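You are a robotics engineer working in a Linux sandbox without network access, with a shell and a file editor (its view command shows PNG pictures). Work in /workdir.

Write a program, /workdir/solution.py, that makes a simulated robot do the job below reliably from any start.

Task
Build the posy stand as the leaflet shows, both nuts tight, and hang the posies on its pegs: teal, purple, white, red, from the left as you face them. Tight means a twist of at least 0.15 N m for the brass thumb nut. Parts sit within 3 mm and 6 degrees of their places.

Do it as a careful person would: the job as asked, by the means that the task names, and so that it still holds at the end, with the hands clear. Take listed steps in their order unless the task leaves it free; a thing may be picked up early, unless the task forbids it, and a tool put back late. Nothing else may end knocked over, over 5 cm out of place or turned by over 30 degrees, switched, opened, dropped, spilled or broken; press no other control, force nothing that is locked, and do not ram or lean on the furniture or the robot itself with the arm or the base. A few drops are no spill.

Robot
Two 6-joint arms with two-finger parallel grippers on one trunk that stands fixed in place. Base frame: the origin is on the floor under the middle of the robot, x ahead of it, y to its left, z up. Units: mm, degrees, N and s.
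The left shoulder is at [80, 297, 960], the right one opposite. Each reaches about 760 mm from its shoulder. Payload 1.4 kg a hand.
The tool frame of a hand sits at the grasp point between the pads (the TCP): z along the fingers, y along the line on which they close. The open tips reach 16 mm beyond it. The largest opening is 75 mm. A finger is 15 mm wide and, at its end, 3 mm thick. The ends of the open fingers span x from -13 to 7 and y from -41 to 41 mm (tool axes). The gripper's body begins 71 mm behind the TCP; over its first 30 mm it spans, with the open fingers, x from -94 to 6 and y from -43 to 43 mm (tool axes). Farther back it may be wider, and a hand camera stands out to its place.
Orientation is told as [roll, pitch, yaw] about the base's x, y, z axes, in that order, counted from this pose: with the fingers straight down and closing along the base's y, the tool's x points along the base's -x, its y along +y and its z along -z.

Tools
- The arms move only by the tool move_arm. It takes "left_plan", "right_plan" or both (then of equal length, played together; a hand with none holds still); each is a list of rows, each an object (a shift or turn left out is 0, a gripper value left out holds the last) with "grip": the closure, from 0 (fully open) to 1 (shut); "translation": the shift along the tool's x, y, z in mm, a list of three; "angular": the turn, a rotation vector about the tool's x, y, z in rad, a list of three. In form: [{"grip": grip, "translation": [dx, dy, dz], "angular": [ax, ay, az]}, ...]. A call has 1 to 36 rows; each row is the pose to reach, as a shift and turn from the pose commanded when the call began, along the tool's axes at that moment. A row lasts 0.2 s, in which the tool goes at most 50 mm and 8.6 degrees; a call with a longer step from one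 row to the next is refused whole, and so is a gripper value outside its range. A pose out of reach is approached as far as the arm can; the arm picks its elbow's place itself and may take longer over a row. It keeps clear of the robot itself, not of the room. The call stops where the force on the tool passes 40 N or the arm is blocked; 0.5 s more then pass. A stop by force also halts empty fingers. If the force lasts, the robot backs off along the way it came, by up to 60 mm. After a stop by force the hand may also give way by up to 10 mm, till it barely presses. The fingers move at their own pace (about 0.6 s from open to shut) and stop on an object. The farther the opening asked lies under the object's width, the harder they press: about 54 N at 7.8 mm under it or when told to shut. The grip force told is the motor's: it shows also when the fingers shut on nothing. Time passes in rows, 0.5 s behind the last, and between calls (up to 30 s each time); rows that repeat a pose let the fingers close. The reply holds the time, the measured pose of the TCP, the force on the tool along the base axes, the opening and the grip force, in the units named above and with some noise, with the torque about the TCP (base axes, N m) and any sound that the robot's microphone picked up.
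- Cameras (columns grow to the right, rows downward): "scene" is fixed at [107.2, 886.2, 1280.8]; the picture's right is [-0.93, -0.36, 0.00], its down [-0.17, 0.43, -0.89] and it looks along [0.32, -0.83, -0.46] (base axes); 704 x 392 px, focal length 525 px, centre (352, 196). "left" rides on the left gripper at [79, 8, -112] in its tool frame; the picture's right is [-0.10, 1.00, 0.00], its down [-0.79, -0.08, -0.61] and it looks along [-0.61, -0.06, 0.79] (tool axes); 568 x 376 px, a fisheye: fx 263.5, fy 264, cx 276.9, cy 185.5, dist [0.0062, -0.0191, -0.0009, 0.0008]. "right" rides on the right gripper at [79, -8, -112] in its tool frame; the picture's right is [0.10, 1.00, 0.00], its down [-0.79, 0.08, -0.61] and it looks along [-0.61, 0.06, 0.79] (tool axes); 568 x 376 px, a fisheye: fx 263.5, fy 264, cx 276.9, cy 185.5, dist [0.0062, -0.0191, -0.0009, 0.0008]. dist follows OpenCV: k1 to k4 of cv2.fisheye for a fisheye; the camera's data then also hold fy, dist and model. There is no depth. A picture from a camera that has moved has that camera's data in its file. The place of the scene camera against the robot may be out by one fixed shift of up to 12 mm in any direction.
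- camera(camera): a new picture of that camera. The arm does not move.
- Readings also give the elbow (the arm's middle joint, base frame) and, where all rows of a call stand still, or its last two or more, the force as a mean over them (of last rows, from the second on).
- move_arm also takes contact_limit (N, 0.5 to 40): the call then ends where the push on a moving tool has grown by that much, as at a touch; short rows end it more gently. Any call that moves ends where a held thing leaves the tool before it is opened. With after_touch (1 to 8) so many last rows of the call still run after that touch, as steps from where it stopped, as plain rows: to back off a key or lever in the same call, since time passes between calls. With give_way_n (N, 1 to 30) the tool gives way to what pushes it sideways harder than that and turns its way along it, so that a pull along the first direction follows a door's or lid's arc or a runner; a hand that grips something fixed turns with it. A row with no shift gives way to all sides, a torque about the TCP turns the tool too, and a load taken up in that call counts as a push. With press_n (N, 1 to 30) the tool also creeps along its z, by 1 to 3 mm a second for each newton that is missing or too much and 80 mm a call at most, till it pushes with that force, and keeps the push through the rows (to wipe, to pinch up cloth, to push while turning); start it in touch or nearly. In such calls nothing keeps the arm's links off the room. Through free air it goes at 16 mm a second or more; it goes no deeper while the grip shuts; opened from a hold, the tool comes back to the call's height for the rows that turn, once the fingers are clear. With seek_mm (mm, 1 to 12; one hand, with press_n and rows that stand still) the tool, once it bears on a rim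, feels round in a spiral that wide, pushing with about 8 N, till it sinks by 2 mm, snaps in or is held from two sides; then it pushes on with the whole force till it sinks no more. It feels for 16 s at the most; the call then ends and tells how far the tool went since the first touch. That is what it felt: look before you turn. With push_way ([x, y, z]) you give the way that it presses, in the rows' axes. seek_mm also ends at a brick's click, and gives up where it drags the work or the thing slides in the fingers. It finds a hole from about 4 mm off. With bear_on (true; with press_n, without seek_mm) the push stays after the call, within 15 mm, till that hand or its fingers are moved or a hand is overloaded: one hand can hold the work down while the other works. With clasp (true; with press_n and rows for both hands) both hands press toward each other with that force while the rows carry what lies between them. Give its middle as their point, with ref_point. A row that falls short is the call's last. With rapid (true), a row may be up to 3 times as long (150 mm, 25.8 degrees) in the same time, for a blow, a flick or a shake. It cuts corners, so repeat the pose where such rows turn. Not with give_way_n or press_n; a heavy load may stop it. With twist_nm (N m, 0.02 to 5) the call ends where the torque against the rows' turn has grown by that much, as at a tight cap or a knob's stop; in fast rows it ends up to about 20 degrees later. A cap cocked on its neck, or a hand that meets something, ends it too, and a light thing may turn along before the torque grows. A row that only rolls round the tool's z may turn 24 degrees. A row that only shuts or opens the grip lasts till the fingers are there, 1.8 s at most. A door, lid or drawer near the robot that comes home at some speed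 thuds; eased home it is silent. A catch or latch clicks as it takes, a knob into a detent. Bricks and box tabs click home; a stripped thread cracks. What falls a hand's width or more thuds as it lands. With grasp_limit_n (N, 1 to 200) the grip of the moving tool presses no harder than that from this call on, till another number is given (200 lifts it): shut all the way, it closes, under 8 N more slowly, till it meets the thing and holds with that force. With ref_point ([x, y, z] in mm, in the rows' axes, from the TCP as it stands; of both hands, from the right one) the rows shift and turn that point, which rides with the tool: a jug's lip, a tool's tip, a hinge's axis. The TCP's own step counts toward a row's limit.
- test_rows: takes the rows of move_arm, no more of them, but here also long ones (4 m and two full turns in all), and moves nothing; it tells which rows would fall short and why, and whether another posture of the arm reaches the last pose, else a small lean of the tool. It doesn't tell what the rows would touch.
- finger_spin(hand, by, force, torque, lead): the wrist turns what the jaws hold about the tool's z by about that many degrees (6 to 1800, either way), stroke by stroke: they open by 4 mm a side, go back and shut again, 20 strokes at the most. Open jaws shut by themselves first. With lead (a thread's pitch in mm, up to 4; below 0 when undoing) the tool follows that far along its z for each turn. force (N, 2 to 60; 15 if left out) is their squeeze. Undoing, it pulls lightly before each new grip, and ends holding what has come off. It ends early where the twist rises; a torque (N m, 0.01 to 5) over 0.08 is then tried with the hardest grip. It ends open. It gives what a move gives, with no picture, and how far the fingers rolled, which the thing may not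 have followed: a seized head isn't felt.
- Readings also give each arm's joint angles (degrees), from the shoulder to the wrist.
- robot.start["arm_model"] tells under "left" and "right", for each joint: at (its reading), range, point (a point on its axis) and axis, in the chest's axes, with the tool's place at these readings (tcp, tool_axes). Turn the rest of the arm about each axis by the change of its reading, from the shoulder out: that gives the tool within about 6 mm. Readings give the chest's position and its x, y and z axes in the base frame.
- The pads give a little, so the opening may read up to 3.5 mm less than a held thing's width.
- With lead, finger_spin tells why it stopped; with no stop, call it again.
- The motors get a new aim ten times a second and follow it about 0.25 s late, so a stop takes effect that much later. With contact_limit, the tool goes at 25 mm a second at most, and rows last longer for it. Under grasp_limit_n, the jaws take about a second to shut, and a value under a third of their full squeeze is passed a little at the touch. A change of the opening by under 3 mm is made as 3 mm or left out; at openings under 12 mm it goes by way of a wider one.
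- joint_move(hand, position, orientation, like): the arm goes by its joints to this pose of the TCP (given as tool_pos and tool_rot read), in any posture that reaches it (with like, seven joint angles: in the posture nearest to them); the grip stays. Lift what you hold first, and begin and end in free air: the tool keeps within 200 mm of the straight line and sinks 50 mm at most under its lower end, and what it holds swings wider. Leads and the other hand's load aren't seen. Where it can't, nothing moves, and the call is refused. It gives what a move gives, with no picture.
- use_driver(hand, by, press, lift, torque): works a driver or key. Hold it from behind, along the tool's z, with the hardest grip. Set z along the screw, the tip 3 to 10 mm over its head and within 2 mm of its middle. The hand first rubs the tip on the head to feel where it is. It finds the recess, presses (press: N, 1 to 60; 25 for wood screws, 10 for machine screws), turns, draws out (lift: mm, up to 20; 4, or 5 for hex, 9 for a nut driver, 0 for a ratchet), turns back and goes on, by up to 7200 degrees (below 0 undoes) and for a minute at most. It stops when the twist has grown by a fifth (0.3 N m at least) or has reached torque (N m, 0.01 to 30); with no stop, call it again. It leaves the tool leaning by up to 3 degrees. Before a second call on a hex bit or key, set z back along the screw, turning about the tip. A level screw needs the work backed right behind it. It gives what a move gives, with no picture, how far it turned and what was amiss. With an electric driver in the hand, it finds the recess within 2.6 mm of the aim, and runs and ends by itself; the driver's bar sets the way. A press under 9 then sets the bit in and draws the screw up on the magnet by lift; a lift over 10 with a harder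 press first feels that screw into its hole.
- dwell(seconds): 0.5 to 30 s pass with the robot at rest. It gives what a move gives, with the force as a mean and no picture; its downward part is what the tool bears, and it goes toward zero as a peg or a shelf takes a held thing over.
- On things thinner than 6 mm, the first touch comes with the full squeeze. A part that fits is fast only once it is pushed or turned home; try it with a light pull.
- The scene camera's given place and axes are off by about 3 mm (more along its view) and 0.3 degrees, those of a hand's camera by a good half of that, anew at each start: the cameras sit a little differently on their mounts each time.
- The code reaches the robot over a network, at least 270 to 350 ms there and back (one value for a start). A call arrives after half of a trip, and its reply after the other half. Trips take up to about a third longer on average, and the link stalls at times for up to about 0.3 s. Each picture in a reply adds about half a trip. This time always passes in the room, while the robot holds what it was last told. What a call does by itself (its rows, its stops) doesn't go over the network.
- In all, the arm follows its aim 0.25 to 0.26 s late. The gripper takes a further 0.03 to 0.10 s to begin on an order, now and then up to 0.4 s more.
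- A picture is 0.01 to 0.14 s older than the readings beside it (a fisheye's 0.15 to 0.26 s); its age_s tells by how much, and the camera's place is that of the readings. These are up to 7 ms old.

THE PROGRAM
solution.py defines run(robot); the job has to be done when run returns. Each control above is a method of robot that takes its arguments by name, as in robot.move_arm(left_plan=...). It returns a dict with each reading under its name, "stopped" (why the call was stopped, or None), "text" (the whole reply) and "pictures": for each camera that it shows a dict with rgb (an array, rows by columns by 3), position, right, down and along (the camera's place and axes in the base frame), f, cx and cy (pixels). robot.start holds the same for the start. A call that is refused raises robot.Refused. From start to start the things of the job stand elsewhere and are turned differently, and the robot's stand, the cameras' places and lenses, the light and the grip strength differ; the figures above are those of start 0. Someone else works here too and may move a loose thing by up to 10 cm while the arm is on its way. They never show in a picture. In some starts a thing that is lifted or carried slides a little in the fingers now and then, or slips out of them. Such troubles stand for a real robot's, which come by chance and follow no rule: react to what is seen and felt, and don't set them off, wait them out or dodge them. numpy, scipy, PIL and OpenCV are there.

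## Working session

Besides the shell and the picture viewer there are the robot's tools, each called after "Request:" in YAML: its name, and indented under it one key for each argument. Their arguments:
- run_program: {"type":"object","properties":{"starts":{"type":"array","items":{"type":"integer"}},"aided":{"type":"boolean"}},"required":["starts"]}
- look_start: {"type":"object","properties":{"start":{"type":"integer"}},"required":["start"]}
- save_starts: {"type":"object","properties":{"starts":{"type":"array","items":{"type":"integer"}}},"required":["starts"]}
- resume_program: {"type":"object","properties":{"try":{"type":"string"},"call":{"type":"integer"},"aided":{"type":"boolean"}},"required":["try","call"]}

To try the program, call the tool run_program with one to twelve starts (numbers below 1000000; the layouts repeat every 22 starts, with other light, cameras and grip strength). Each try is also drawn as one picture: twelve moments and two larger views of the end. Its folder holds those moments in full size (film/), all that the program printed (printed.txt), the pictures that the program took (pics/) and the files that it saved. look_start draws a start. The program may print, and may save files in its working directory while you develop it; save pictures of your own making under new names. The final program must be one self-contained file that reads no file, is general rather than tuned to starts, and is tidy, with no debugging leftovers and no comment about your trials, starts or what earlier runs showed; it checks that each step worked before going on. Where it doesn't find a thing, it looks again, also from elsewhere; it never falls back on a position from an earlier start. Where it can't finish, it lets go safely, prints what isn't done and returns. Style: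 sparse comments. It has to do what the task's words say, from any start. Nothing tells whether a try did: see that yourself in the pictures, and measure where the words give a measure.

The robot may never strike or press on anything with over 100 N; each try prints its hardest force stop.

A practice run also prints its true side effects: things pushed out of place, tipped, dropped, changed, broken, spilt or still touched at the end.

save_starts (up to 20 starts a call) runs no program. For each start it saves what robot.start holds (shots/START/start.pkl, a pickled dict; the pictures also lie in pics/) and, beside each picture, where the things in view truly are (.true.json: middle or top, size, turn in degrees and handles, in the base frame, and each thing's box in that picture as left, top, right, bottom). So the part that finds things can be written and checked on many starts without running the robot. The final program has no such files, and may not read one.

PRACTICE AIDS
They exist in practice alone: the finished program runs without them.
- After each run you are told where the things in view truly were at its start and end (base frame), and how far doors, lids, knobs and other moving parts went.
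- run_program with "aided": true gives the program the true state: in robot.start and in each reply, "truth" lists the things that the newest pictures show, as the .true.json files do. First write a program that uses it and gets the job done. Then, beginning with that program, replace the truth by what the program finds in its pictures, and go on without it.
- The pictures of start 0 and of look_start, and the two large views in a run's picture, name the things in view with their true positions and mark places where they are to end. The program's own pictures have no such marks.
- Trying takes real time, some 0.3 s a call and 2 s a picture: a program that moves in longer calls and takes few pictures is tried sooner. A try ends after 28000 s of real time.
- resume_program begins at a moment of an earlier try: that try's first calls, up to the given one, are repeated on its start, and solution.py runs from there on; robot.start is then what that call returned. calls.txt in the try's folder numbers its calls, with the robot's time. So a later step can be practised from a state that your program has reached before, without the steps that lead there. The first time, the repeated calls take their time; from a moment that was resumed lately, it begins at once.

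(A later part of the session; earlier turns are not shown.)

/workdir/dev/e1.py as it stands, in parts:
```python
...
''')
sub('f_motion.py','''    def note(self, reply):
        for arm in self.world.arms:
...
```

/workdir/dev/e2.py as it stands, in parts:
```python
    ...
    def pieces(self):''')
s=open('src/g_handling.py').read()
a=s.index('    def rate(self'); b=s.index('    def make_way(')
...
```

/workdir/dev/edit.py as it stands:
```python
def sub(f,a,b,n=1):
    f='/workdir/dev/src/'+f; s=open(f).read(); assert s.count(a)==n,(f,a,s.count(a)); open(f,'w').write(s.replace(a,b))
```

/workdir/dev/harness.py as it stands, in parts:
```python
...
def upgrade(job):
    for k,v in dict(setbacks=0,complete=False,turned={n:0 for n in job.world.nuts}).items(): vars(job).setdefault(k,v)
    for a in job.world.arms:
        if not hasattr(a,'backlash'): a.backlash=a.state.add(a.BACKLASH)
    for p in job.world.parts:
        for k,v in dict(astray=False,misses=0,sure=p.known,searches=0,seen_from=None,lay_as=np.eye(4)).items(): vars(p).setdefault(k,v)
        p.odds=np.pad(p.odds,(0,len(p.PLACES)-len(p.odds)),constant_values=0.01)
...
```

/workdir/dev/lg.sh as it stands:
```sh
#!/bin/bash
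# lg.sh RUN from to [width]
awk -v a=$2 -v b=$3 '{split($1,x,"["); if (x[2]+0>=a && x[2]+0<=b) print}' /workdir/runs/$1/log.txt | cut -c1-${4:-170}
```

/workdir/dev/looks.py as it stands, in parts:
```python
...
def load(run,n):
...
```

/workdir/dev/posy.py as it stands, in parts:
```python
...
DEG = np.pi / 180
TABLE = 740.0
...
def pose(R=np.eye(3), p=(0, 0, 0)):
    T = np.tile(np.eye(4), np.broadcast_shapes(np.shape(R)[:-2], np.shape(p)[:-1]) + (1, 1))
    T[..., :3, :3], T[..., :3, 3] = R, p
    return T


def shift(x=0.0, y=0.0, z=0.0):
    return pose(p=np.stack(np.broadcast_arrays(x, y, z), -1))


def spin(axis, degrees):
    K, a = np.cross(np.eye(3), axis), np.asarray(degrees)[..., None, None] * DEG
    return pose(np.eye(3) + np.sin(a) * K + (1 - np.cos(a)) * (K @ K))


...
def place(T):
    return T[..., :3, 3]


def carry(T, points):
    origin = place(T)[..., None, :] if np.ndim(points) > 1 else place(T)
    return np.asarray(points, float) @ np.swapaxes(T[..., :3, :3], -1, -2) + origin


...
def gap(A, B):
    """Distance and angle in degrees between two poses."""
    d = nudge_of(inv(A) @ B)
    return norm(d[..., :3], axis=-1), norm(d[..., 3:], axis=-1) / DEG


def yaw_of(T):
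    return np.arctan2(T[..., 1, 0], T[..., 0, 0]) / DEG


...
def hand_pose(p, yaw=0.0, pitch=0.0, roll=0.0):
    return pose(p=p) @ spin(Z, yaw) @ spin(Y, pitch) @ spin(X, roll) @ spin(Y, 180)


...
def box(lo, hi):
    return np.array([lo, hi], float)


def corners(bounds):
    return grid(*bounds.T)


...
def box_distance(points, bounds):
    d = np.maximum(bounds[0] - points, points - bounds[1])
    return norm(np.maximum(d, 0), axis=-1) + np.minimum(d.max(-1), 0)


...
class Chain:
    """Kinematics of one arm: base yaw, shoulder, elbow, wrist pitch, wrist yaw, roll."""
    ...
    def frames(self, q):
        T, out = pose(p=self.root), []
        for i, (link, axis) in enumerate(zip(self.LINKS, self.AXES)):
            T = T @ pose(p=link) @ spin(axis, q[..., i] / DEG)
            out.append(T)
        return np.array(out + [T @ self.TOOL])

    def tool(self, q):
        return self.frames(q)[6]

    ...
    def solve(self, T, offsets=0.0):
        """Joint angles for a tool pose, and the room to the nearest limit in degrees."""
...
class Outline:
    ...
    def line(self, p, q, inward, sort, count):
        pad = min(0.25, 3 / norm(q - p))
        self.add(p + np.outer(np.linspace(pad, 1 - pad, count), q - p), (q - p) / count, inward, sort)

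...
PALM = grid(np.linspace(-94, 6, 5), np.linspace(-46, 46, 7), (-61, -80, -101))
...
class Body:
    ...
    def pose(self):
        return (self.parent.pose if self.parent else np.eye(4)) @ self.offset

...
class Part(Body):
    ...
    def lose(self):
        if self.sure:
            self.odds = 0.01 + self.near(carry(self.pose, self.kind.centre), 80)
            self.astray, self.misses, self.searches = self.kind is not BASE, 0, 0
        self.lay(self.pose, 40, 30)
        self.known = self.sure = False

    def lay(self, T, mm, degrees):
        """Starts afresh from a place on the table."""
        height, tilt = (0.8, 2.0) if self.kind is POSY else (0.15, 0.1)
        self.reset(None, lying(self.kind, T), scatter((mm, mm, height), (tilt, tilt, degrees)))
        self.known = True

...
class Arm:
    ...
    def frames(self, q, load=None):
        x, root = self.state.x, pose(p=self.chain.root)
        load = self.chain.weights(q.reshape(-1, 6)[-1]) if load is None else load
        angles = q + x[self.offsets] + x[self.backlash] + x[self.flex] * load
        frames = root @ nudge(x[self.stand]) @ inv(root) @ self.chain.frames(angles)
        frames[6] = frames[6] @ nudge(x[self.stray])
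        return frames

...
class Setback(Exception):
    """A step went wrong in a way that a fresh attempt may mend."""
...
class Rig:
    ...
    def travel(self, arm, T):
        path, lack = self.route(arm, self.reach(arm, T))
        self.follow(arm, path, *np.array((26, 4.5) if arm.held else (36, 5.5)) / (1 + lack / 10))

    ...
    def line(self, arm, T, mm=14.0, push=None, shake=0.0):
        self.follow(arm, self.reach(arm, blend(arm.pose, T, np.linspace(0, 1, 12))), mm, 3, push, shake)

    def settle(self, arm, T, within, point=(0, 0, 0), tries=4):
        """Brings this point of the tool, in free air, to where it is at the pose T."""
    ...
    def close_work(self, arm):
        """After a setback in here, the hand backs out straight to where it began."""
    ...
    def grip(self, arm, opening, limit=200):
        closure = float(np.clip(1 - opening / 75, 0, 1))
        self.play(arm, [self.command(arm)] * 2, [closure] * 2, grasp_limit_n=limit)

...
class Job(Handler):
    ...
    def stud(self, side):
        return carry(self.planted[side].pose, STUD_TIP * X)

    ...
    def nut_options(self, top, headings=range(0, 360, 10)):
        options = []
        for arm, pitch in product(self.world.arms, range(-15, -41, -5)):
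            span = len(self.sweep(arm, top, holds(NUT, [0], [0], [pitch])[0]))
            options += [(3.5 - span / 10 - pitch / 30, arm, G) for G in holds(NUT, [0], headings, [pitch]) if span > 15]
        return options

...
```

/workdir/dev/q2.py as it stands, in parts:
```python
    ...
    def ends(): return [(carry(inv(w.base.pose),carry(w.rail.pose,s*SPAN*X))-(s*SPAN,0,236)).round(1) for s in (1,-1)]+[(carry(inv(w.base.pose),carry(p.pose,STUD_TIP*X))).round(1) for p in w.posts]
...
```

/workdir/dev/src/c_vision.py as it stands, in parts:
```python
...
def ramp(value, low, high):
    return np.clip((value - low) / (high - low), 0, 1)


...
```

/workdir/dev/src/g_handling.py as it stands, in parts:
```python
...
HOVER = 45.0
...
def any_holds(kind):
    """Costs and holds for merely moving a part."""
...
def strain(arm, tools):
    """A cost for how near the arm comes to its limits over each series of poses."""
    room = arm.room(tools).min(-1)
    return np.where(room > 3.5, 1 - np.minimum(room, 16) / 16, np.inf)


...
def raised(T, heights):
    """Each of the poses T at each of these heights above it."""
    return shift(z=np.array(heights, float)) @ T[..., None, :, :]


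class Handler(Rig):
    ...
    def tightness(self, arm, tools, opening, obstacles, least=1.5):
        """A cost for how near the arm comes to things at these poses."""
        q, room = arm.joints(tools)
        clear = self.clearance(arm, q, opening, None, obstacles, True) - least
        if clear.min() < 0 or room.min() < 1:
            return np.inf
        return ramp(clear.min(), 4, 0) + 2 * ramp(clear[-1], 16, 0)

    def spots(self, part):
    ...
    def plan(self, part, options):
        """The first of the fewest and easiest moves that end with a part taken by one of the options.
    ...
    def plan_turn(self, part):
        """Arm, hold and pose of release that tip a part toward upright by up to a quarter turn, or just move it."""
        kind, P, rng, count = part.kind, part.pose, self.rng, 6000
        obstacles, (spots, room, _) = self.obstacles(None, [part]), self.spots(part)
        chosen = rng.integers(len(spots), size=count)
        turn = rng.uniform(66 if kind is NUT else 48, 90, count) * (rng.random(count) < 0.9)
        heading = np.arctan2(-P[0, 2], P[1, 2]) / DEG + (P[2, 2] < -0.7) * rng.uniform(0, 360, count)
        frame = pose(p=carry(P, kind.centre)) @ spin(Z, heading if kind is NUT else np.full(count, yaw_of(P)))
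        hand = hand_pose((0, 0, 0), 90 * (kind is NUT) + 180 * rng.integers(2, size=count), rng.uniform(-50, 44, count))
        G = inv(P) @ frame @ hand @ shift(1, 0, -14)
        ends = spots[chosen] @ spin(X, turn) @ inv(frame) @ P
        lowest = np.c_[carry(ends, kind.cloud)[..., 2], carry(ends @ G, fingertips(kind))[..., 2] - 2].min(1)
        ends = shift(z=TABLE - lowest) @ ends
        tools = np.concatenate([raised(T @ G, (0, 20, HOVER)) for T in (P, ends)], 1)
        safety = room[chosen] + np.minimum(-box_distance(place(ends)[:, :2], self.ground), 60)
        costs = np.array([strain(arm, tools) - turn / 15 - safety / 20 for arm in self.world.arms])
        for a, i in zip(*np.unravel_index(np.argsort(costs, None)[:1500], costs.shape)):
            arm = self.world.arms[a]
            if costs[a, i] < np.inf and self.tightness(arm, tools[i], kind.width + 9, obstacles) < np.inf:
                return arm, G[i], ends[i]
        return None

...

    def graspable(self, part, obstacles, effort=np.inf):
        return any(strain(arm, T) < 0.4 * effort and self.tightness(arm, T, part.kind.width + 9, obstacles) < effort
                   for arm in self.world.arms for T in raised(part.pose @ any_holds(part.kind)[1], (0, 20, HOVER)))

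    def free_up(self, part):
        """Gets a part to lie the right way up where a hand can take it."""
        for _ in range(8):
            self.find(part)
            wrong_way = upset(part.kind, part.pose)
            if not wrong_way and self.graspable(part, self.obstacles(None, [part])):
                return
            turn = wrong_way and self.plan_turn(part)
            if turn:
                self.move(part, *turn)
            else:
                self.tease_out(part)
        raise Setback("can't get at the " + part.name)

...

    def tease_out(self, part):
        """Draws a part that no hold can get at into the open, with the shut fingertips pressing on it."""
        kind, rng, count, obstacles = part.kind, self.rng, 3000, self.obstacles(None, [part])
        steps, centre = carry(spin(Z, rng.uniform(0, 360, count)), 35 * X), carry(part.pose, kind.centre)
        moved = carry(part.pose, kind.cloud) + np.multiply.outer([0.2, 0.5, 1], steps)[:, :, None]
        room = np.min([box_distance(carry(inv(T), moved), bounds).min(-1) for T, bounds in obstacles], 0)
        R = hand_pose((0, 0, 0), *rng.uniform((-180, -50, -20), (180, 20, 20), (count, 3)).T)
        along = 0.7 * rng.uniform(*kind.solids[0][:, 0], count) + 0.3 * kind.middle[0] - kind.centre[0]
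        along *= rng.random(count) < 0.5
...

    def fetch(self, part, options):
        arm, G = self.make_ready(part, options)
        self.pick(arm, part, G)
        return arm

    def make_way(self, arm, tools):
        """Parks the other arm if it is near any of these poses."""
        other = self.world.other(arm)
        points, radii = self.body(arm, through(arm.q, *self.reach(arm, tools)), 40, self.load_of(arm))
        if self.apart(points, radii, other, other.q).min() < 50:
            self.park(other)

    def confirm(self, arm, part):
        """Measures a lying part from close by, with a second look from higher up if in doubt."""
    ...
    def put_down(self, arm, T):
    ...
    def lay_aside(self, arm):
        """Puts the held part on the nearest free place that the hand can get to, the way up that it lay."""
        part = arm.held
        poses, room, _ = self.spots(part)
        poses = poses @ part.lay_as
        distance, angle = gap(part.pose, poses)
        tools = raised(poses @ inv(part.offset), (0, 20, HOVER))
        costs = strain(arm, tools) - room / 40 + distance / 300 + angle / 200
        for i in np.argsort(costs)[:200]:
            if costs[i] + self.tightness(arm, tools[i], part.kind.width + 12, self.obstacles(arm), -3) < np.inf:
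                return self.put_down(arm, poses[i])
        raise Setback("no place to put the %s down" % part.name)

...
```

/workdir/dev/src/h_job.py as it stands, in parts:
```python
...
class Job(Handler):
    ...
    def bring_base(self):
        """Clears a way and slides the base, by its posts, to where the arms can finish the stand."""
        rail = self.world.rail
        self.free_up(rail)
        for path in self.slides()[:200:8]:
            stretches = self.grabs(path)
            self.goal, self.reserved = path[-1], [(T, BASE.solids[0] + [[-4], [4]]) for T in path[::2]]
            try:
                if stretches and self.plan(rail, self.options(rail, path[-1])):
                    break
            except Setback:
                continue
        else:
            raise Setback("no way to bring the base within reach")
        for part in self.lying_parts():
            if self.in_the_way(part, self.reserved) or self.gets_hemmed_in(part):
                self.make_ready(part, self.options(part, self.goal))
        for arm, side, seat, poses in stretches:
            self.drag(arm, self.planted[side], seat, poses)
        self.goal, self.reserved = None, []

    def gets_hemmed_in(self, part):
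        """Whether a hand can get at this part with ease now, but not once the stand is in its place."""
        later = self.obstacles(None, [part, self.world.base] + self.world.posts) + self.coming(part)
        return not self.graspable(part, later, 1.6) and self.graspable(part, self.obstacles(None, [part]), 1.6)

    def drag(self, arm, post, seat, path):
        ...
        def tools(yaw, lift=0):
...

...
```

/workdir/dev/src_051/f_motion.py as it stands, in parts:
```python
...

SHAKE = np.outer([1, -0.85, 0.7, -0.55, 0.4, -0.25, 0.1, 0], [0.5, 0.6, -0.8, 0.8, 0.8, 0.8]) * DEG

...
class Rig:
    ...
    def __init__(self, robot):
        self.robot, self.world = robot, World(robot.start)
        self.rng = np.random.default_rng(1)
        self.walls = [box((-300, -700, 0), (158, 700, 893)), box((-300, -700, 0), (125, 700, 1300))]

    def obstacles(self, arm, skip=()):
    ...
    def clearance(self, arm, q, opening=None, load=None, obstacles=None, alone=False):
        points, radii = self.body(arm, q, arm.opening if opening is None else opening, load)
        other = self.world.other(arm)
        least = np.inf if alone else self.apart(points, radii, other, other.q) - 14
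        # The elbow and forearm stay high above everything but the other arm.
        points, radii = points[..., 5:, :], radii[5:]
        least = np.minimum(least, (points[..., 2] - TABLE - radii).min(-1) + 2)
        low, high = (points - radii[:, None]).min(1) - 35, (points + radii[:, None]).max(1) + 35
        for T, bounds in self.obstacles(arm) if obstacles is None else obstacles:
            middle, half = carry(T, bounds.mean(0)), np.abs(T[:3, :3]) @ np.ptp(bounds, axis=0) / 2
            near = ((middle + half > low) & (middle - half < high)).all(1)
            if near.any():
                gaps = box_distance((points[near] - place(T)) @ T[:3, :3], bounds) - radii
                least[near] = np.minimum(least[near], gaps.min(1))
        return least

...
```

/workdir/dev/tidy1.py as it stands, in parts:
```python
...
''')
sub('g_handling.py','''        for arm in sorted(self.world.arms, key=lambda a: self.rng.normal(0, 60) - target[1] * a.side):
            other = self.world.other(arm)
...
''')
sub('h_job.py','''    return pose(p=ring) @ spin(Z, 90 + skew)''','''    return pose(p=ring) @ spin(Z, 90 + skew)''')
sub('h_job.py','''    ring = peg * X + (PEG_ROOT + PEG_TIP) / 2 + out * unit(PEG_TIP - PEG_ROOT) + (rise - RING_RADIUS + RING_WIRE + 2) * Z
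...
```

```bash
cd /workdir/dev && export OMP_NUM_THREADS=1 OPENBLAS_NUM_THREADS=1 && python3 - <<'E'
import pickle,numpy as np
from posy import *
np.set_printoptions(precision=1,suppress=True,linewidth=160)
M=pickle.load(open('/workdir/runs/052_start278/motion.pkl','rb'))
for m in M:
    if m[0] in (302,304,318,336,354):
        n,name,q0,c0,path,q1,held=m
        print(n,name,'q0',q0/DEG,'q1',q1/DEG); print(path[[0,3,5,6,-1]]/DEG)
        ch=Chain((60,300,960)); print(ch.solve(ch.tool(path))[1], place(ch.frames(q1)).round())
E
grep -n "" ../runs/052_start278/calls.txt | sed -n 302,306p | cut -c1-400; ./lg.sh 052_start281 150 300 150 | grep -v "play\|look " | head -60
```

```text
302 left q0 [-58.5  42.2  -1.1  58.3 -36.3 108.5] q1 [-57.9  41.    5.7  48.  -37.7 100.6]
[[-58.3  42.5  -0.9  57.9 -36.8 108.4]
 [-58.1  41.6   2.9  52.1 -37.5 103.9]
 [-57.9  41.1   5.1  48.6 -37.8 101.2]
 [-57.9  41.1   5.5  48.  -37.9 100.7]
 [-57.9  41.1   5.5  48.  -37.9 100.7]]
[ 9.6 10.7 12.3 14.1 15.7 16.8 17.3 16.5 18.  16.7 17.7 17.  17.5 17.2 17.3] [[  60.  300.  960.]
 [  71.  283.  960.]
 [ 162.  136. 1159.]
 [ 275.  -43. 1022.]
 [ 272.  -38.  949.]
 [ 272.  -38.  949.]
 [ 212.  -70.  790.]]
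304 left q0 [-57.9  41.    5.7  48.  -37.7 100.6] q1 [-58.1  42.5   6.4  45.  -37.7 100.4]
[[-57.9  41.3   5.6  47.7 -37.9 100.7]
 [-58.   43.7   6.3  44.5 -37.9 100.7]
 [-58.   44.7   6.5  43.3 -37.9 100.6]
 [-57.5  45.3   5.7  44.1 -37.1 101.4]
 [-58.   44.7   6.5  43.3 -37.9 100.6]]
[17.3 17.3 17.3 17.3 17.3 17.4 16.6 18.  16.8 17.8 17.  17.6 17.3 17.4] [[  60.  300.  960.]
 [  71.  283.  960.]
 [ 165.  132. 1155.]
 [ 274.  -43. 1009.]
 [ 271.  -39.  935.]
 [ 271.  -39.  935.]
 [ 213.  -72.  777.]]
318 left q0 [-58.   39.7   8.   44.5 -38.2  96.9] q1 [-58.1  41.8   8.3  41.8 -38.3  96.9]
[[-58.   40.    8.2  43.8 -38.3  96.8]
 [-58.   42.4   9.   40.6 -38.3  96.8]
 [-58.   43.3   9.2  39.4 -38.3  96.8]
 [-57.5  43.9   8.4  40.2 -37.5  97.6]
 [-58.   43.3   9.2  39.4 -38.3  96.8]]
[21.2 21.2 21.2 21.2 21.2 21.2 20.4 21.9 20.7 21.7 20.9 21.4 21.2 21.2] [[  60.  300.  960.]
 [  71.  283.  960.]
 [ 164.  134. 1157.]
 [ 271.  -39. 1007.]
 [ 270.  -37.  933.]
 [ 270.  -37.  933.]
 [ 211.  -73.  776.]]
336 left q0 [-58.3  43.6   0.9  54.2 -37.1 107.2] q1 [-58.3  46.1   1.4  51.  -37.1 107.2]
[[-58.3  43.7   1.3  53.6 -37.2 107. ]
 [-58.3  46.    2.1  50.5 -37.2 107. ]
 [-58.3  46.9   2.4  49.3 -37.2 106.9]
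 [-57.8  47.5   1.6  50.1 -36.4 107.7]
 [-58.3  46.9   2.4  49.3 -37.2 106.9]]
[11.  11.  11.  11.  11.  11.1 10.3 11.7 10.5 11.5 10.7 11.3 11.  11.1] [[  60.  300.  960.]
 [  70.  283.  960.]
 [ 170.  121. 1143.]
 [ 280.  -58. 1003.]
 [ 275.  -48.  930.]
 [ 275.  -48.  930.]
 [ 212.  -74.  772.]]
354 left q0 [-58.2  43.    2.2  52.8 -37.3 105.9] q1 [-58.3  45.    2.6  50.  -37.3 105.9]
[[-58.2  43.1   2.4  52.1 -37.4 105.6]
 [-58.3  45.4   3.2  49.  -37.5 105.6]
 [-58.3  46.3   3.4  47.8 -37.5 105.5]
 [-57.8  46.9   2.6  48.6 -36.7 106.3]
 [-58.3  46.3   3.4  47.8 -37.5 105.5]]
[12.4 12.4 12.4 12.4 12.5 12.5 11.7 13.2 11.9 12.9 12.2 12.7 12.4 12.5] [[  60.  300.  960.]
 [  71.  283.  960.]
 [ 169.  124. 1147.]
 [ 279.  -54. 1006.]
 [ 273.  -46.  933.]
 [ 273.  -46.  933.]
 [ 212.  -74.  775.]]
302:302 908.9 s move_arm
303:303 910.6 s move_arm
304:304 911.6 s joint_move
305:305 912.9 s move_arm
306:306 915.8 s move_arm
[153 428] > free_up rail
[153 428] > gets_hemmed_in teal
[153 428] > gets_hemmed_in purple
[153 428] > gets_hemmed_in white
[153 428] > gets_hemmed_in red
[153 428] > gets_hemmed_in nut
[153 428] > free_up nut
[153 428] > pick left nut
[156 451] > confirm left nut
[162 465] > put_down left
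[164 476] > check_hold left
[169 485] > free_up nut
[169 485] > drag left post
[184 547] > drag right post
[199 604] STEP fit_rail
[199 604] > fit_rail
[199 604] > free_up rail
[199 604] > pick left rail
[204 630] > confirm left rail
[211 646] STOPPED stopped in row 8 (left hand): the held thing left the tool; the commanded pose is now the measured one
[211 646] SETBACK in pick : the rail slipped out
[211 646] > review
[211 646] > expect post post
[211 646] > inspect
[214 652] > inspect
[217 663] > inspect
[220 674]    rail known [313. 132. 751.] yaw -91 tilt 0 | true ([300.0, 134.0, 751.0], -90.0, 0)
[220 674] > inspect
[223 682]    rail sure [313. 132. 751.] yaw -91 tilt 0 | true ([300.0, 134.0, 751.0], -90.0, 0)
[223 682] STEP fit_rail
[223 682] > fit_rail
[223 682] > free_up rail
[223 682] > pick left rail
[225 694] > confirm left rail
[232 710] STOPPED stopped in row 10 (left hand): the held thing left the tool; the commanded pose is now the measured one
[232 710] SETBACK in pick : the rail slipped out
[232 710] > review
[232 710] > expect post post
[232 710] > inspect
[235 717] > inspect
[238 727] > inspect
[241 739] > inspect
[244 748] > inspect
[247 763]    rail known [337. 133. 751.] yaw -92 tilt 89 | true ([341.0, 135.0, 768.0], -91.0, 90)
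[247 763] > inspect
[250 771] > inspect
[253 785] > inspect
[256 800]    rail known [337. 133. 750.] yaw 88 tilt 90 | true ([341.0, 135.0, 768.0], -91.0, 90)
[256 800] > inspect
[259 807] > inspect
[262 816]    rail sure [338. 132. 750.] yaw -92 tilt 89 | true ([341.0, 135.0, 768.0], -91.0, 90)
[262 816] STEP fit_rail
[262 816] > fit_rail
[262 816] > free_up rail
[262 816] > plan_turn rail
[262 816] > pick left rail
[264 827] > confirm left rail
[270 840] > put_down left
[272 857] > check_hold left
[278 868] > inspect
```

```bash
cd /workdir/dev && export OMP_NUM_THREADS=1 OPENBLAS_NUM_THREADS=1 && ./lg.sh 052_start281 284 300 175 | head -30; python3 - <<'E'
import pickle,numpy as np
from posy import *
np.set_printoptions(precision=1,suppress=True,linewidth=160)
M=pickle.load(open('/workdir/runs/052_start278/motion.pkl','rb'))
ch=Chain((60,300,960))
body=corners(box((-94,-43,-101),(6,43,-71)))
for m in M:
    if m[0] in (304,318,336,354,371,372):
        n,name,q0,c0,path,q1,held=m
        T=ch.tool(q1); P=carry(T,PALM); 
        d=box_distance(P,box((-300,-700,0),(158,700,893)))
        B=carry(T,body)
        print(n,d.min(),P[d.argmin()],B[np.argsort(B[:,0])[:3]].tolist().__repr__()[:0],B[np.argsort(B[:,0])[:3]].round().tolist())
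E
```

```text
[284 884] look left base+0.71/0.55 rail+0.94/0.79 post+0.98/0.79 teal+0.72/0.74 purple+0.77/0.83 red+0.86/0.83 nut+0.88/0.78 1.3s
[284 884]    rail sure [661.  90. 752.] yaw -105 tilt 0 | true ([649.0, 105.0, 751.0], -104.0, 0)
[284 884] > tease_out rail
[285 894]   play left 2 [659.1 156.3 880.   18.7 -32.7 -63.8] lag [ 0.23  0.13  0.09  0.   -0.1   0.11] F [-0.2, -0.3, 0.5] T -0.02 w 0.0
[286 900]   play left 21 [648.9  92.4 819.1 -12.8 -39.7  13.8] lag [-0.18  0.57 -1.33  1.01  0.27 -0.36] F [1.3, 0.6, -0.6] T -0.01 w 0.0
[286 900] > confirm left rail
[287 900] look left rail+0.93/0.74 0.4s
[288 904]   play left 14 [648.8  90.3 786.  -12.7 -39.5  14.2] lag [-0.02  0.17 -0.47  0.21 -0.11  0.1 ] F [-1.5, 0.3, 0.0] T 0.02 w 0.0
[289 909]   play left 19 [651.1  89.5 777.1 -12.8 -40.   13.9] lag [-0.03  2.26  0.6   1.84 -0.28 -0.18] F [-0.4, 0.2, 6.1] T -0.01 w 0.0
[290 913]   play left 15 [611.2  95.6 757.1 -11.4 -38.5  13.3] lag [-0.1   0.08  0.78  1.78 -0.49  0.03] F [1.2, -0.6, 1.0] T -0.03 w 0.0
[291 916]   play left 9 [610.   95.8 796.8 -11.  -38.1  13.3] lag [ 0.05 -0.57 -0.15  0.14 -0.13  0.11] F [1.9, -0.3, -1.1] T -0.03 w 0.0
[291 916] > inspect
[292 917]   play left 2 [609.9  95.8 796.6 -11.  -38.1  13.2] lag [ 0.04 -0.56 -0.21  0.21 -0.06  0.03] F [1.5, -0.9, 0.0] T -0.01 w 0.0
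[293 919]   play left 8 [607.8  76.8 863.5 -24.9 -33.1   9.8] lag [ 0.28 -0.59 -0.21  0.37 -0.52  0.33] F [0.2, -0.4, 0.5] T 0.0 w 0.0
[294 919] look left teal+0.96/0.95 red+0.95/0.93 1.2s
[294 919]    rail known [661.  90. 751.] yaw -105 tilt 1 | true ([650.0, 105.0, 751.0], -104.0, 0)
[294 919] > inspect
[295 923]   play left 2 [607.3  76.4 863.5 -24.9 -33.1   9.6] lag [ 0.27 -0.59 -0.15  0.32 -0.51  0.32] F [-0.3, 0.3, -1.3] T 0.01 w 0.0
[296 927]   play left 17 [644.4 146.3 890.9  16.4 -35.8 -54.1] lag [ 0.22  0.18 -0.14 -0.05 -0.03  0.19] F [-1.6, 0.0, -0.8] T 0.03 w 0.0
[297 927] look left base+0.95/0.87 rail+0.95/0.72 post+0.99/0.98 teal+0.65/0.68 purple+0.92/0.94 red+0.92/0.87 5.2s
[297 927] > inspect
[298 934]   play left 2 [644.6 146.  890.8  16.3 -35.9 -54.1] lag [ 0.21  0.11 -0.05 -0.08 -0.03  0.19] F [-1.6, -0.3, 1.0] T -0.03 w 0.0
[299 937]   play left 9 [662.2 173.6 904.5  32.7 -31.5 -83. ] lag [ 0.27 -0.09 -0.56  0.32 -0.03  0.16] F [-2.2, 1.5, -2.8] T 0.0 w 0.0
[300 937] look left base+0.73/0.52 rail+0.93/0.73 post+1.00/0.99 teal+0.75/0.75 purple+0.73/0.82 white+0.83/0.84 red+0.84/0.82 nut+0.89/0.85 1.0s
[300 937]    rail sure [662.  89. 751.] yaw -105 tilt 0 | true ([650.0, 105.0, 751.0], -104.0, 0)
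[300 937] > tease_out rail
304 0.5012819661214962 [158.5 -40.8 881.1]  [[165.0, -41.0, 889.0], [182.0, -32.0, 913.0], [200.0, -119.0, 893.0]]
318 -1.3190499762438037 [156.7 -44.1 879.7]  [[163.0, -44.0, 888.0], [180.0, -35.0, 911.0], [202.0, -121.0, 891.0]]
336 3.9849409956342754 [162.  -38.5 875.8]  [[169.0, -39.0, 884.0], [186.0, -33.0, 907.0], [195.0, -121.0, 887.0]]
354 2.6672137506449474 [160.7 -38.3 878.7]  [[167.0, -39.0, 887.0], [185.0, -32.0, 910.0], [195.0, -120.0, 890.0]]
371 1.195410467133513 [159.2 -40.2 879. ]  [[166.0, -40.0, 887.0], [183.0, -33.0, 911.0], [198.0, -120.0, 890.0]]
372 1.3223583355573965 [159.3 -40.1 879.3]  [[166.0, -40.0, 887.0], [183.0, -33.0, 911.0], [198.0, -120.0, 891.0]]
```

View /workdir/runs/052_start278/film.png

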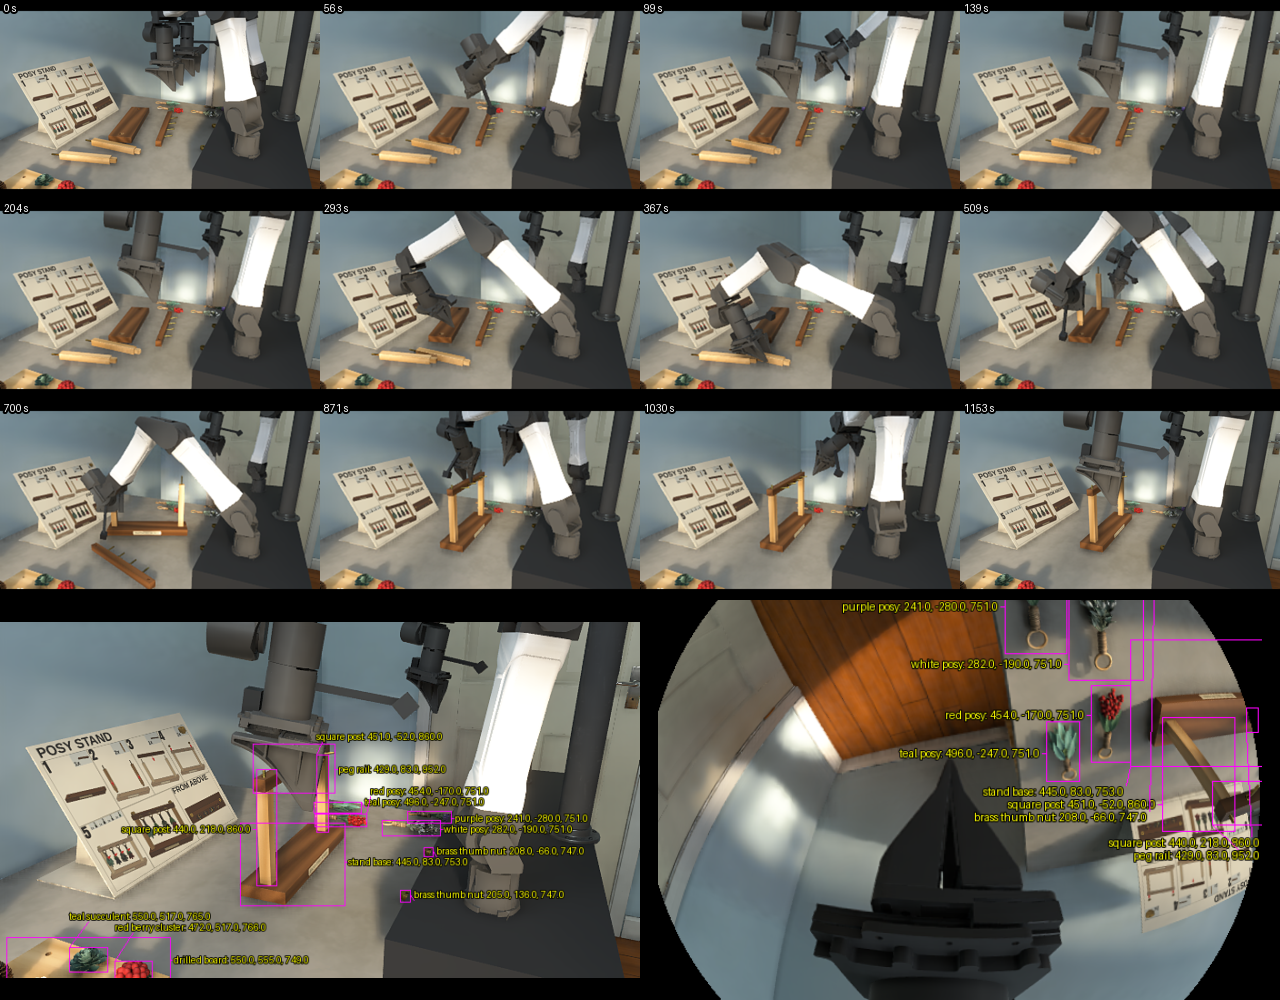

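```bash
cd /workdir/dev && ./lg.sh 052_start280 205 240 150 | grep -v "> unsettle" | head -60; ./lg.sh 052_start288 148 168 150 | head -40
```

```text
[205 592]   play right 8 [400.3 -76.5 858.3   0.7 -69.9   1.8] lag [ 0.24 -0.67  0.35  0.9   0.3   0.57] F [1.5, 0.6, -0.7] T -0.01 w 45.2
[206 592] look right base+1.00/1.00 rail+0.83/0.77 post+0.98/0.94 post+0.99/0.98 teal+0.63/0.50 red+0.70/0.50 0.3s
[206 592] STEP fit_rail
[206 592] > fit_rail
[206 592] > free_up rail
[206 592] > pick left rail
[207 594]   play left 2 [ 270.7  389.1 1009.9   -0.1   -9.7   19.7] lag [ 0.04 -0.24  0.12 -0.14  0.12 -0.06] F [0.1, -0.2, -0.3] T 0.0 w 45.2
[208 600]   play left 24 [526.4 313.  808.    0.1 -40.1 -15.7] lag [-0.12  0.24  0.05 -0.13 -0.17  0.06] F [-0.6, -0.2, 0.8] T -0.02 w 45.2
[208 600] > confirm left rail
[209 600] look left base+0.67/0.39 rail+0.91/0.52 post+1.00/0.99 teal+0.85/0.84 red+0.65/0.68 0.3s
[210 602]   play left 2 [526.  315.3 808.    0.1 -40.1 -15.5] lag [-0.11  0.22  0.05 -0.1  -0.18  0.07] F [-0.8, 0.4, 0.5] T 0.03 w 45.2
[211 605]   play left 12 [527.2 309.1 789.2   0.2 -40.  -16.5] lag [ 0.18  0.   -0.02  0.14 -0.32  0.11] F [-0.1, 0.6, -0.6] T 0.03 w 45.2
[212 609]   play left 14 [526.8 309.9 761.1   0.  -39.9 -16.5] lag [ 0.08 -0.02  0.08 -0.1  -0.11 -0.07] F [-0.4, 1.0, 0.6] T 0.01 w 45.2
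[213 610]   play left 2 [526.8 310.1 761.1   0.  -39.9 -16.5] lag [ 0.05 -0.02  0.09 -0.11 -0.09 -0.09] F [0.5, 0.9, -0.6] T 0.02 w 21.2
[214 613]   play left 10 [524.6 310.2 801.3  -0.3 -39.5 -16.3] lag [-0.04 -0.76 -0.54  0.01 -0.04 -0.02] F [0.2, 0.8, -0.8] T 0.02 w 21.2
[216 625]   play right 47 [ 269.2 -388.6 1009.3    0.4  -10.4  -20.3] lag [ 0.2   0.76 -0.89  0.74 -0.4  -0.09] F [-0.2, -0.1, -0.6] T -0.07 w 45.2
[219 648]   play left 98 [ 461.9    8.1 1023.     0.4  -39.9  -92.6] lag [ 0.13  0.32 -1.14  0.44 -0.45  0.13] F [-1.8, 0.3, -1.4] T -0.01 w 21.2
[219 648] > watch left 15
[220 650]   play right 2 [ 269.4 -389.3 1009.5    0.3  -10.2  -20.2] lag [ 0.26  0.47 -0.6   0.54 -0.33  0.07] F [0.1, 1.4, 0.7] T 0.01 w 0.0
[221 654]   play right 19 [ 412.1 -157.5 1021.1   -7.3  -51.4  -19.6] lag [ 0.2   0.25 -0.15  0.23  0.22 -0.15] F [0.6, -0.3, 0.7] T 0.0 w 0.0
[221 654] > insert left 1.0 0.7
[221 654] > check_hold left right
[222 654] look left rail+0.82/0.37 teal+0.97/0.97 red+0.95/0.94 0.3s
[223 654] look right rail+0.83/0.62 post+0.93/0.76 teal+0.97/0.95 0.3s
[223 654] > align left 1.0
[224 659]   play left 13 [ 462.9    5.6 1002.7    1.1  -34.   -92.7] lag [ 0.12 -0.45 -0.38 -0.03 -0.2   0.42] F [-5.9, 2.4, -3.4] T -0.04 w 21.2
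[225 662]   play left 10 [ 462.9    6.1 1002.2    1.4  -34.   -93.5] lag [ 0.07 -0.25 -0.97  0.2  -0.15 -0.2 ] F [1.6, -0.9, -0.3] T 0.01 w 21.2
[226 662] look left teal+0.97/0.96 red+0.85/0.80 nut+1.00/1.00 0.2s
[227 662] look right post+0.89/0.79 teal+0.97/0.95 0.2s
[227 662] > check_hold left right
[228 662] look left rail+0.86/0.49 teal+0.95/0.93 red+0.87/0.83 nut+0.99/0.97 0.2s
[229 662] look right post+0.87/0.76 teal+1.00/1.00 0.2s
[230 668]   play left 15 [463.9   2.  999.4   2.3 -31.5 -93.7] lag [ 0.09  0.23 -0.22  0.8   0.94  0.13] F [0.7, -0.6, 1.8] T 0.0 w 21.2
[230 668] > check_hold left right
[231 668] look left rail+0.86/0.50 teal+0.95/0.93 red+0.85/0.79 nut+0.88/0.84 0.3s
[232 668] look right rail+0.72/0.32 post+0.87/0.77 teal+1.00/1.00 0.2s
[232 668] SETBACK in insert : out of the left arm's reach
[233 673]   play left 10 [ 462.4    7.4 1023.     0.6  -39.7  -92.7] lag [ 0.22 -0.64 -0.03 -0.29 -0.53  0.21] F [-0.2, 0.2, -1.2] T 0.02 w 21.2
[233 673] > lay_aside left
[233 673] > put_down left
[234 678]   play right 19 [ 270.1 -389.5 1009.     0.2  -10.3  -20.5] lag [ 0.29  0.39 -0.46  0.53 -0.12 -0.16] F [-0.3, 0.5, -0.1] T -0.02 w 0.0
[236 692]   play left 55 [350.3 177.7 808.6   2.3 -33.2 -99.4] lag [-0.15 -0.08 -0.43  0.17  0.   -0.26] F [-0.7, -0.8, -0.9] T -0.02 w 21.2
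[236 692] > check_hold left
[237 692] look left base+0.96/0.85 rail+0.92/0.69 post+1.00/1.00 post+0.99/0.97 teal+0.71/0.71 red+0.76/0.76 0.5s
[238 695]   play left 7 [352.  177.7 773.2   2.2 -33.3 -99.2] lag [-0.08  0.03 -0.22  0.11 -0.01 -0.04] F [-1.0, -0.2, -1.7] T -0.01 w 21.2
[239 697]   play left 6 [351.6 177.7 764.    2.2 -33.3 -99.2] lag [-0.04  0.23 -0.28 -0.   -0.02  0.01] F [-0.5, 0.2, -0.9] T -0.01 w 21.2
[240 698]   play left 2 [351.6 177.5 764.    2.1 -33.2 -99.1] lag [-0.    0.19 -0.2  -0.07 -0.03  0.11] F [-0.2, -0.9, -0.8] T 0.01 w 34.4
[148 483]   play left 2 [314.3 126.3 805.    0.8  -0.7 -96. ] lag [-0.1  -0.31  0.07 -0.12 -0.08 -0.21] F [0.5, 0.4, 0.1] T 0.02 w 50.4
[149 490]   play left 33 [549.   94.6 858.9  -0.  -69.5  -2.1] lag [ 0.05  0.21  0.06 -0.1   0.19 -0.37] F [0.6, -0.3, 1.2] T 0.01 w 50.4
[150 490] look left base+1.00/1.00 post+0.97/0.80 post+0.97/0.95 0.2s
[151 494]   play left 13 [568.5  93.9 850.8  -0.  -69.2  -1.8] lag [ 0.06 -0.03  0.4  -0.44 -0.05 -0.06] F [-0.1, -0.1, -0.3] T 0.02 w 50.4
[152 497]   play left 10 [567.4  95.2 849.6  -0.  -69.2  -1.8] lag [-0.03  0.01 -0.   -0.04 -0.03 -0.08] F [2.5, -1.2, -1.5] T 0.03 w 50.4
[153 501]   play left 15 [599.5  94.2 837.2   0.1 -69.1  -1.9] lag [-0.01  0.15 -0.08 -0.23 -0.06 -0.04] F [-0.6, -0.6, -1.2] T 0.02 w 50.4
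[154 503]   play left 2 [599.5  94.  837.3   0.2 -69.1  -2. ] lag [ 0.02  0.15 -0.04 -0.28 -0.09 -0.05] F [-1.9, 0.2, -0.1] T 0.02 w 21.3
[157 523]   play left 85 [646.    0.7 838.4   3.4 -67.5 -82. ] lag [-0.72  0.38  0.44  1.83 -3.63  1.83] F [-0.9, 0.8, 0.9] T 0.72 w 21.6
[158 527]   play left 18 [649.5   4.9 838.1  -0.3 -68.3 -77.5] lag [-0.02  0.23  0.06 -0.34 -1.11  0.52] F [-5.4, 0.7, -1.3] T 0.39 w 21.6
[159 529]   play left 2 [649.6   4.1 839.1  -0.4 -68.5 -77.6] lag [ 0.    0.06  0.48 -0.45 -0.86  0.6 ] F [-2.8, 0.7, 0.3] T 0.01 w 45.5
[160 532]   play left 9 [638.8  53.2 854.   -1.5 -68.1 -76.8] lag [ 0.08 -1.16  1.53 -1.42  0.01 -0.53] F [0.0, -0.9, -1.2] T 0.0 w 45.5
[161 532] look left base+0.83/0.64 post+0.98/0.95 post+0.99/0.97 teal+0.87/0.83 purple+0.78/0.80 white+0.70/0.74 red+0.98/0.95 0.3s
[161 532] > drag right post
[162 540]   play left 33 [ 271.8  390.  1009.8   -0.1  -10.3   19.6] lag [ 0.04 -0.03  0.05  0.15  0.22 -0.35] F [1.3, -0.7, -0.2] T 0.02 w 45.5
[163 542]   play right 2 [ 270.7 -388.6 1010.7    0.3  -10.1  -19.8] lag [ 0.26 -0.    0.11 -0.15 -0.26  0.38] F [-0.3, 0.4, 0.6] T 0.0 w 49.9
[163 542] SETBACK in drag : out of the right arm's reach
[163 542] > review
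[163 542] > expect post post
[163 542] > inspect
[164 544]   play right 2 [ 270.8 -388.3 1010.7    0.2  -10.1  -19.8] lag [ 0.12  0.    0.1  -0.14 -0.13  0.25] F [-0.3, 0.3, -0.3] T 0.04 w 0.0
[166 555]   play right 46 [340.3  12.2 909.4  12.8 -50.4   4. ] lag [ 0.27  0.35 -0.1  -0.51 -0.54  0.07] F [-1.5, -3.6, 0.2] T 0.05 w 0.0
[167 555] look right base+0.97/0.88 rail+0.96/0.94 post+0.97/0.67 post+1.00/1.00 teal+0.89/0.88 red+0.92/0.89 0.3s
[167 555] STEP bring_base
[167 555] > bring_base
[167 555] > free_up rail
[167 555] > slides
[167 555] > grabs
[167 555] > grabs
[167 555] > grabs
[167 555] > gets_hemmed_in rail
[167 555] > gets_hemmed_in teal
[167 555] > gets_hemmed_in purple
[167 555] > gets_hemmed_in white
[167 555] > gets_hemmed_in red
[167 555] > gets_hemmed_in nut
[167 555] > gets_hemmed_in nut
[167 555] > drag left post
```

```bash
cd /workdir/dev && cat > fix52.py <<'E'
from edit import sub
sub('f_motion.py','''SHAKE = np.outer(''','''PEDESTAL, TRUNK = box((-300, -700, 0), (158, 700, 893)), box((-300, -700, 0), (125, 700, 1300))
SHAKE = np.outer(''')
sub('f_motion.py','''        self.walls = [box((-300, -700, 0), (158, 700, 893)), box((-300, -700, 0), (125, 700, 1300))]
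''','''        self.walls, self.mishaps = [PEDESTAL, TRUNK], []
''')
sub('f_motion.py','''        # The elbow and forearm stay high above everything but the other arm.
''','''        # The robot keeps clear of itself by its readings, not by where the hand truly is.
        least = np.minimum(least, box_distance(carry(arm.chain.tool(q), PALM), PEDESTAL).min(-1) - 8)
        # The elbow and forearm stay high above everything but the other arm.
''')
sub('f_motion.py','''        except Setback:
            if not arm.held:
''','''        except Setback:
            self.mishaps.append((arm, arm.pose))
            if not arm.held:
''')
sub('g_handling.py','''        """A cost for how near the arm comes to things at these poses."""
''','''        """A cost for how near the arm comes to things at these poses, and to where it has had a mishap."""
''')
sub('g_handling.py','''        return ramp(clear.min(), 4, 0) + 2 * ramp(clear[-1], 16, 0)
''','''        repeats = sum(np.any(np.less(gap(T, tools), [[30], [20]]).all(0)) for owner, T in self.mishaps if owner is arm)
        return ramp(clear.min(), 4, 0) + 2 * ramp(clear[-1], 16, 0) + repeats
''')
sub('g_handling.py','''        costs = np.array([strain(arm, tools) - turn / 15 - safety / 20 for arm in self.world.arms])
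        for a, i in zip(*np.unravel_index(np.argsort(costs, None)[:1500], costs.shape)):
            arm = self.world.arms[a]
            if costs[a, i] < np.inf and self.tightness(arm, tools[i], kind.width + 9, obstacles) < np.inf:
                return arm, G[i], ends[i]
''','''        costs = gap(P, ends)[0] / 200 - turn / 15 - safety / 20 + [strain(arm, tools) for arm in self.world.arms]
        for a, i in zip(*np.unravel_index(np.argsort(costs, None)[:1500], costs.shape)):
            arm = self.world.arms[a]
            if (costs[a, i] < np.inf and self.tightness(arm, tools[i], kind.width + 9, obstacles) < np.inf
                    and self.graspable(kind, spots[chosen[i]], obstacles, 2)):
                return arm, G[i], ends[i]
''')
sub('g_handling.py','''    def graspable(self, part, obstacles, effort=np.inf):
        return any(strain(arm, T) < 0.4 * effort and self.tightness(arm, T, part.kind.width + 9, obstacles) < effort
                   for arm in self.world.arms for T in raised(part.pose @ any_holds(part.kind)[1], (0, 20, HOVER)))
''','''    def graspable(self, kind, at, obstacles, effort=np.inf):
        return any(strain(arm, T) < 0.4 * effort and self.tightness(arm, T, kind.width + 9, obstacles) < effort
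                   for arm in self.world.arms for T in raised(at @ any_holds(kind)[1], (0, 20, HOVER)))
''')
sub('g_handling.py','self.graspable(part, self.obstacles(None, [part])):','self.graspable(part.kind, part.pose, self.obstacles(None, [part])):')
sub('h_job.py','''        return not self.graspable(part, later, 1.6) and self.graspable(part, self.obstacles(None, [part]), 1.6)
''','''        handy = partial(self.graspable, part.kind, part.pose, effort=1.6)
        return not handy(later) and handy(self.obstacles(None, [part]))
''')
sub('g_handling.py','''        """Puts the held part on the nearest free place that the hand can get to, the way up that it lay."""
        part = arm.held
        poses, room, _ = self.spots(part)
        poses = poses @ part.lay_as
''','''        """Puts the held part, the way up that it lay, on the nearest free place where it can be taken again."""
        part, obstacles = arm.held, self.obstacles(arm)
        spots, room, _ = self.spots(part)
        poses = spots @ part.lay_as
''')
sub('g_handling.py','''        for i in np.argsort(costs)[:200]:
            if costs[i] + self.tightness(arm, tools[i], part.kind.width + 12, self.obstacles(arm), -3) < np.inf:
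                return self.put_down(arm, poses[i])
''','''        for i in np.argsort(costs)[:300]:
            if (costs[i] + self.tightness(arm, tools[i], part.kind.width + 12, obstacles, -3) < np.inf
                    and self.graspable(part.kind, spots[i], obstacles)):
                return self.put_down(arm, poses[i])
''')
E
python3 fix52.py; sed -i "s/dict(setbacks=0,complete=False,/dict(setbacks=0,mishaps=[],complete=False,/" harness.py; awk 'length>120{print FILENAME":"FNR": "length}' src/*.py; python3 build.py; cat s1.py; ls ../runs/052_start281/state* ../runs/052_start278/state*
```

```text
from dv import *
import sys,glob
n,job,_=pickle.load(open(f'/workdir/runs/{sys.argv[1]}.pkl','rb'))
for p in job.world.parts: print(p.name,p.known,p.parent and p.parent.name,carry(p.pose,p.kind.middle).round(1),round(yaw_of(p.pose),1))
print(job.ground)
../runs/052_start278/state_117.pkl
../runs/052_start278/state_153.pkl
../runs/052_start278/state_194.pkl
../runs/052_start278/state_255.pkl
../runs/052_start278/state_295.pkl
../runs/052_start278/state_310.pkl
../runs/052_start278/state_328.pkl
../runs/052_start278/state_346.pkl
../runs/052_start278/state_363.pkl
../runs/052_start278/state_72.pkl
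../runs/052_start281/state_136.pkl
../runs/052_start281/state_199.pkl
../runs/052_start281/state_223.pkl
../runs/052_start281/state_262.pkl
../runs/052_start281/state_32.pkl
../runs/052_start281/state_417.pkl
../runs/052_start281/state_548.pkl
../runs/052_start281/state_685.pkl
../runs/052_start281/state_821.pkl
../runs/052_start281/state_95.pkl
```

```bash
cd /workdir/dev && export OMP_NUM_THREADS=1 OPENBLAS_NUM_THREADS=1 && python3 - <<'E'
s=open('src/g_handling.py').read()
a=s.index('    def tease_out(self, part):'); b=s.index('    def fetch(self, part, options):')
s=s[:a]+'''    def plan_shove(self, part):
        """Arm and poses in which its shut fingertips move a part: from behind it, or else pressing on it."""
        kind, rng, count = part.kind, self.rng, 6000
        obstacles, centre = self.obstacles(None, [part]), carry(part.pose, kind.centre)
        ways, behind = carry(spin(Z, rng.uniform(0, 360, count)), X), rng.random(count) < 0.7
        moved = carry(part.pose, kind.cloud[::3]) + np.multiply.outer([7, 18, 35], ways)[:, :, None]
        room = np.min([box_distance(carry(inv(T), moved), bounds).min(-1) for T, bounds in obstacles], 0)
        along = 0.7 * rng.uniform(*kind.solids[0][:, 0], count) + 0.3 * kind.middle[0] - kind.centre[0]
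        along *= rng.random(count) < 0.5
        run_up = behind * rng.uniform(18, 45, count)
        tips = centre + np.outer(along, part.pose[:3, 0]) - run_up[:, None] * ways
        tips[:, 2] = np.where(behind, TABLE + 6, tips[:, 2] + kind.width / 2)
        start = hand_pose(tips, *rng.uniform((-180, -50, -20), (180, 20, 20), (count, 3)).T) @ shift(1, 0, -16)
        end = pose(p=np.maximum(run_up + 20, 35)[:, None] * ways) @ start
        tools = np.concatenate([raised(start, (HOVER, 0)), raised(end, (0, HOVER))], 1)
        inward = -norm(centre[:2] + 35 * ways[:, :2] - self.ground.mean(0), axis=1)
        gain = np.minimum(room, 25).sum(0) / 10 + inward / 20 + 3 * behind - 3 * start[:, 2, 2] - np.abs(along) / 30
        costs = [strain(arm, tools) for arm in self.world.arms] - gain + run_up / 30
        for a, i in zip(*np.unravel_index(np.argsort(costs, None), costs.shape)):
            arm = self.world.arms[a]
            landing = self.obstacles(None) if behind[i] else obstacles
            if costs[a, i] < np.inf and all(self.tightness(arm, T, 0, things) < np.inf
                                            for T, things in ((tools[i, :2], landing), (tools[i, 2:], obstacles))):
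                return arm, tools[i], 0 if behind[i] else 3
        part.lose()
        raise Setback("can't get at the " + part.name)

    def tease_out(self, part):
        """Shoves a part that no hold can get at into the open."""
        (arm, tools, press), before = self.plan_shove(part), carry(part.pose, part.kind.centre)
        self.make_way(arm, tools)
        self.grip(arm, 0)
        self.travel(arm, tools[0])
        self.confirm(arm, part)
        tools = pose(p=(carry(part.pose, part.kind.centre) - before) * (1, 1, 0)) @ tools
        with self.close_work(arm):
            self.settle(arm, shift(z=12) @ tools[1], 1.5, tries=2)
            for T in shift(z=-2 * press) @ tools[1:3]:
                self.line(arm, T, 4, (place(T), -press * Z))
        self.line(arm, shift(z=HOVER) @ arm.pose)
        part.lose()

'''+s[b:]
open('src/g_handling.py','w').write(s)
E
python3 build.py; awk 'length>120{print FILENAME":"FNR": "length}' src/*.py; cat > u1.py <<'E'
from dv import *
import harness,time,posy
np.set_printoptions(precision=1,suppress=True,linewidth=160)
def load(s):
    n,job,_=pickle.load(open(f'/workdir/runs/{s}.pkl','rb')); harness.upgrade(job); return job
sh=harness.short
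if __name__=='__main__':
    job=load('052_start281/state_262'); r=job.world.rail
    for k in range(3):
        t=time.time(); arm,G,T=job.plan_turn(r); print(arm.name,place(T),yaw_of(T),np.arccos(T[2,2])/DEG,time.time()-t)
    job=load('052_start281/state_417'); r=job.world.rail
    for k in range(3):
        t=time.time(); arm,tools,press=job.plan_shove(r); print(arm.name,sh(tools[1]),sh(tools[2]),press,time.time()-t)
    job=load('052_start278/state_295'); 
    for nut in job.world.nuts:
        for k in range(2):
            t=time.time(); arm,G,T=job.plan(nut,job.nut_options(job.stud(1))); print(place(nut.pose),arm.name,sh(nut.pose@G),T is not None and place(T),time.time()-t)
            job.mishaps.append((arm,shift(z=10)@nut.pose@G))
        arm,tools,press=job.plan_shove(nut); print(arm.name,sh(tools[1]),sh(tools[2]),press)
E
python3 u1.py
```

```text
left [640.5 223.4 750. ] -69.09092987603049 25.86380283233223 4.7847630977630615
left [632.1 163.4 749.8] -71.10686428347717 24.767385442880155 3.45076847076416
left [579.6 277.7 749.8] -46.74967854069873 21.749066927068895 2.736419677734375
left [654.5  91.  773.4  14.1 -40.7 -43.5] [619.9  85.2 773.4  14.1 -40.7 -43.5] 3 4.107539653778076
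left [653.8  90.3 773.    1.1 -44.3 -21. ] [619.6  97.7 773.    1.1 -44.3 -21. ] 3 4.0149571895599365
left [653.2  89.7 772.6 -15.2 -44.6   4.2] [619.7  79.5 772.6 -15.2 -44.6   4.2] 3 4.012206077575684
[204.7 -71.3 740. ] right [207.6 -73.9 761.4   0.   28.  -42.3] [ 269.2 -111.2  740. ] 3.7231287956237793
[204.7 -71.3 740. ] right [207.8 -69.  761.4  -0.   28.   37.7] [333.8 -75.7 740. ] 3.438406229019165
right [193.5 -82.1 761.  -19.   11.6 -62.7] [226.9 -59.6 761.  -19.   11.6 -62.7] 0
[202.8 131.  740.1] left [206.8 127.4 761.3   0.   36.  -41.1] [291.1 209.4 740. ] 3.389824628829956
[202.8 131.  740.1] right [205.7 128.5 761.5   0.   28.  -41.1] [316.4  41.  740. ] 3.117868423461914
left [194.2 158.9 761.2 -11.   18.4 -48.4] [209.6 111.1 761.2 -11.   18.4 -48.4] 0
```

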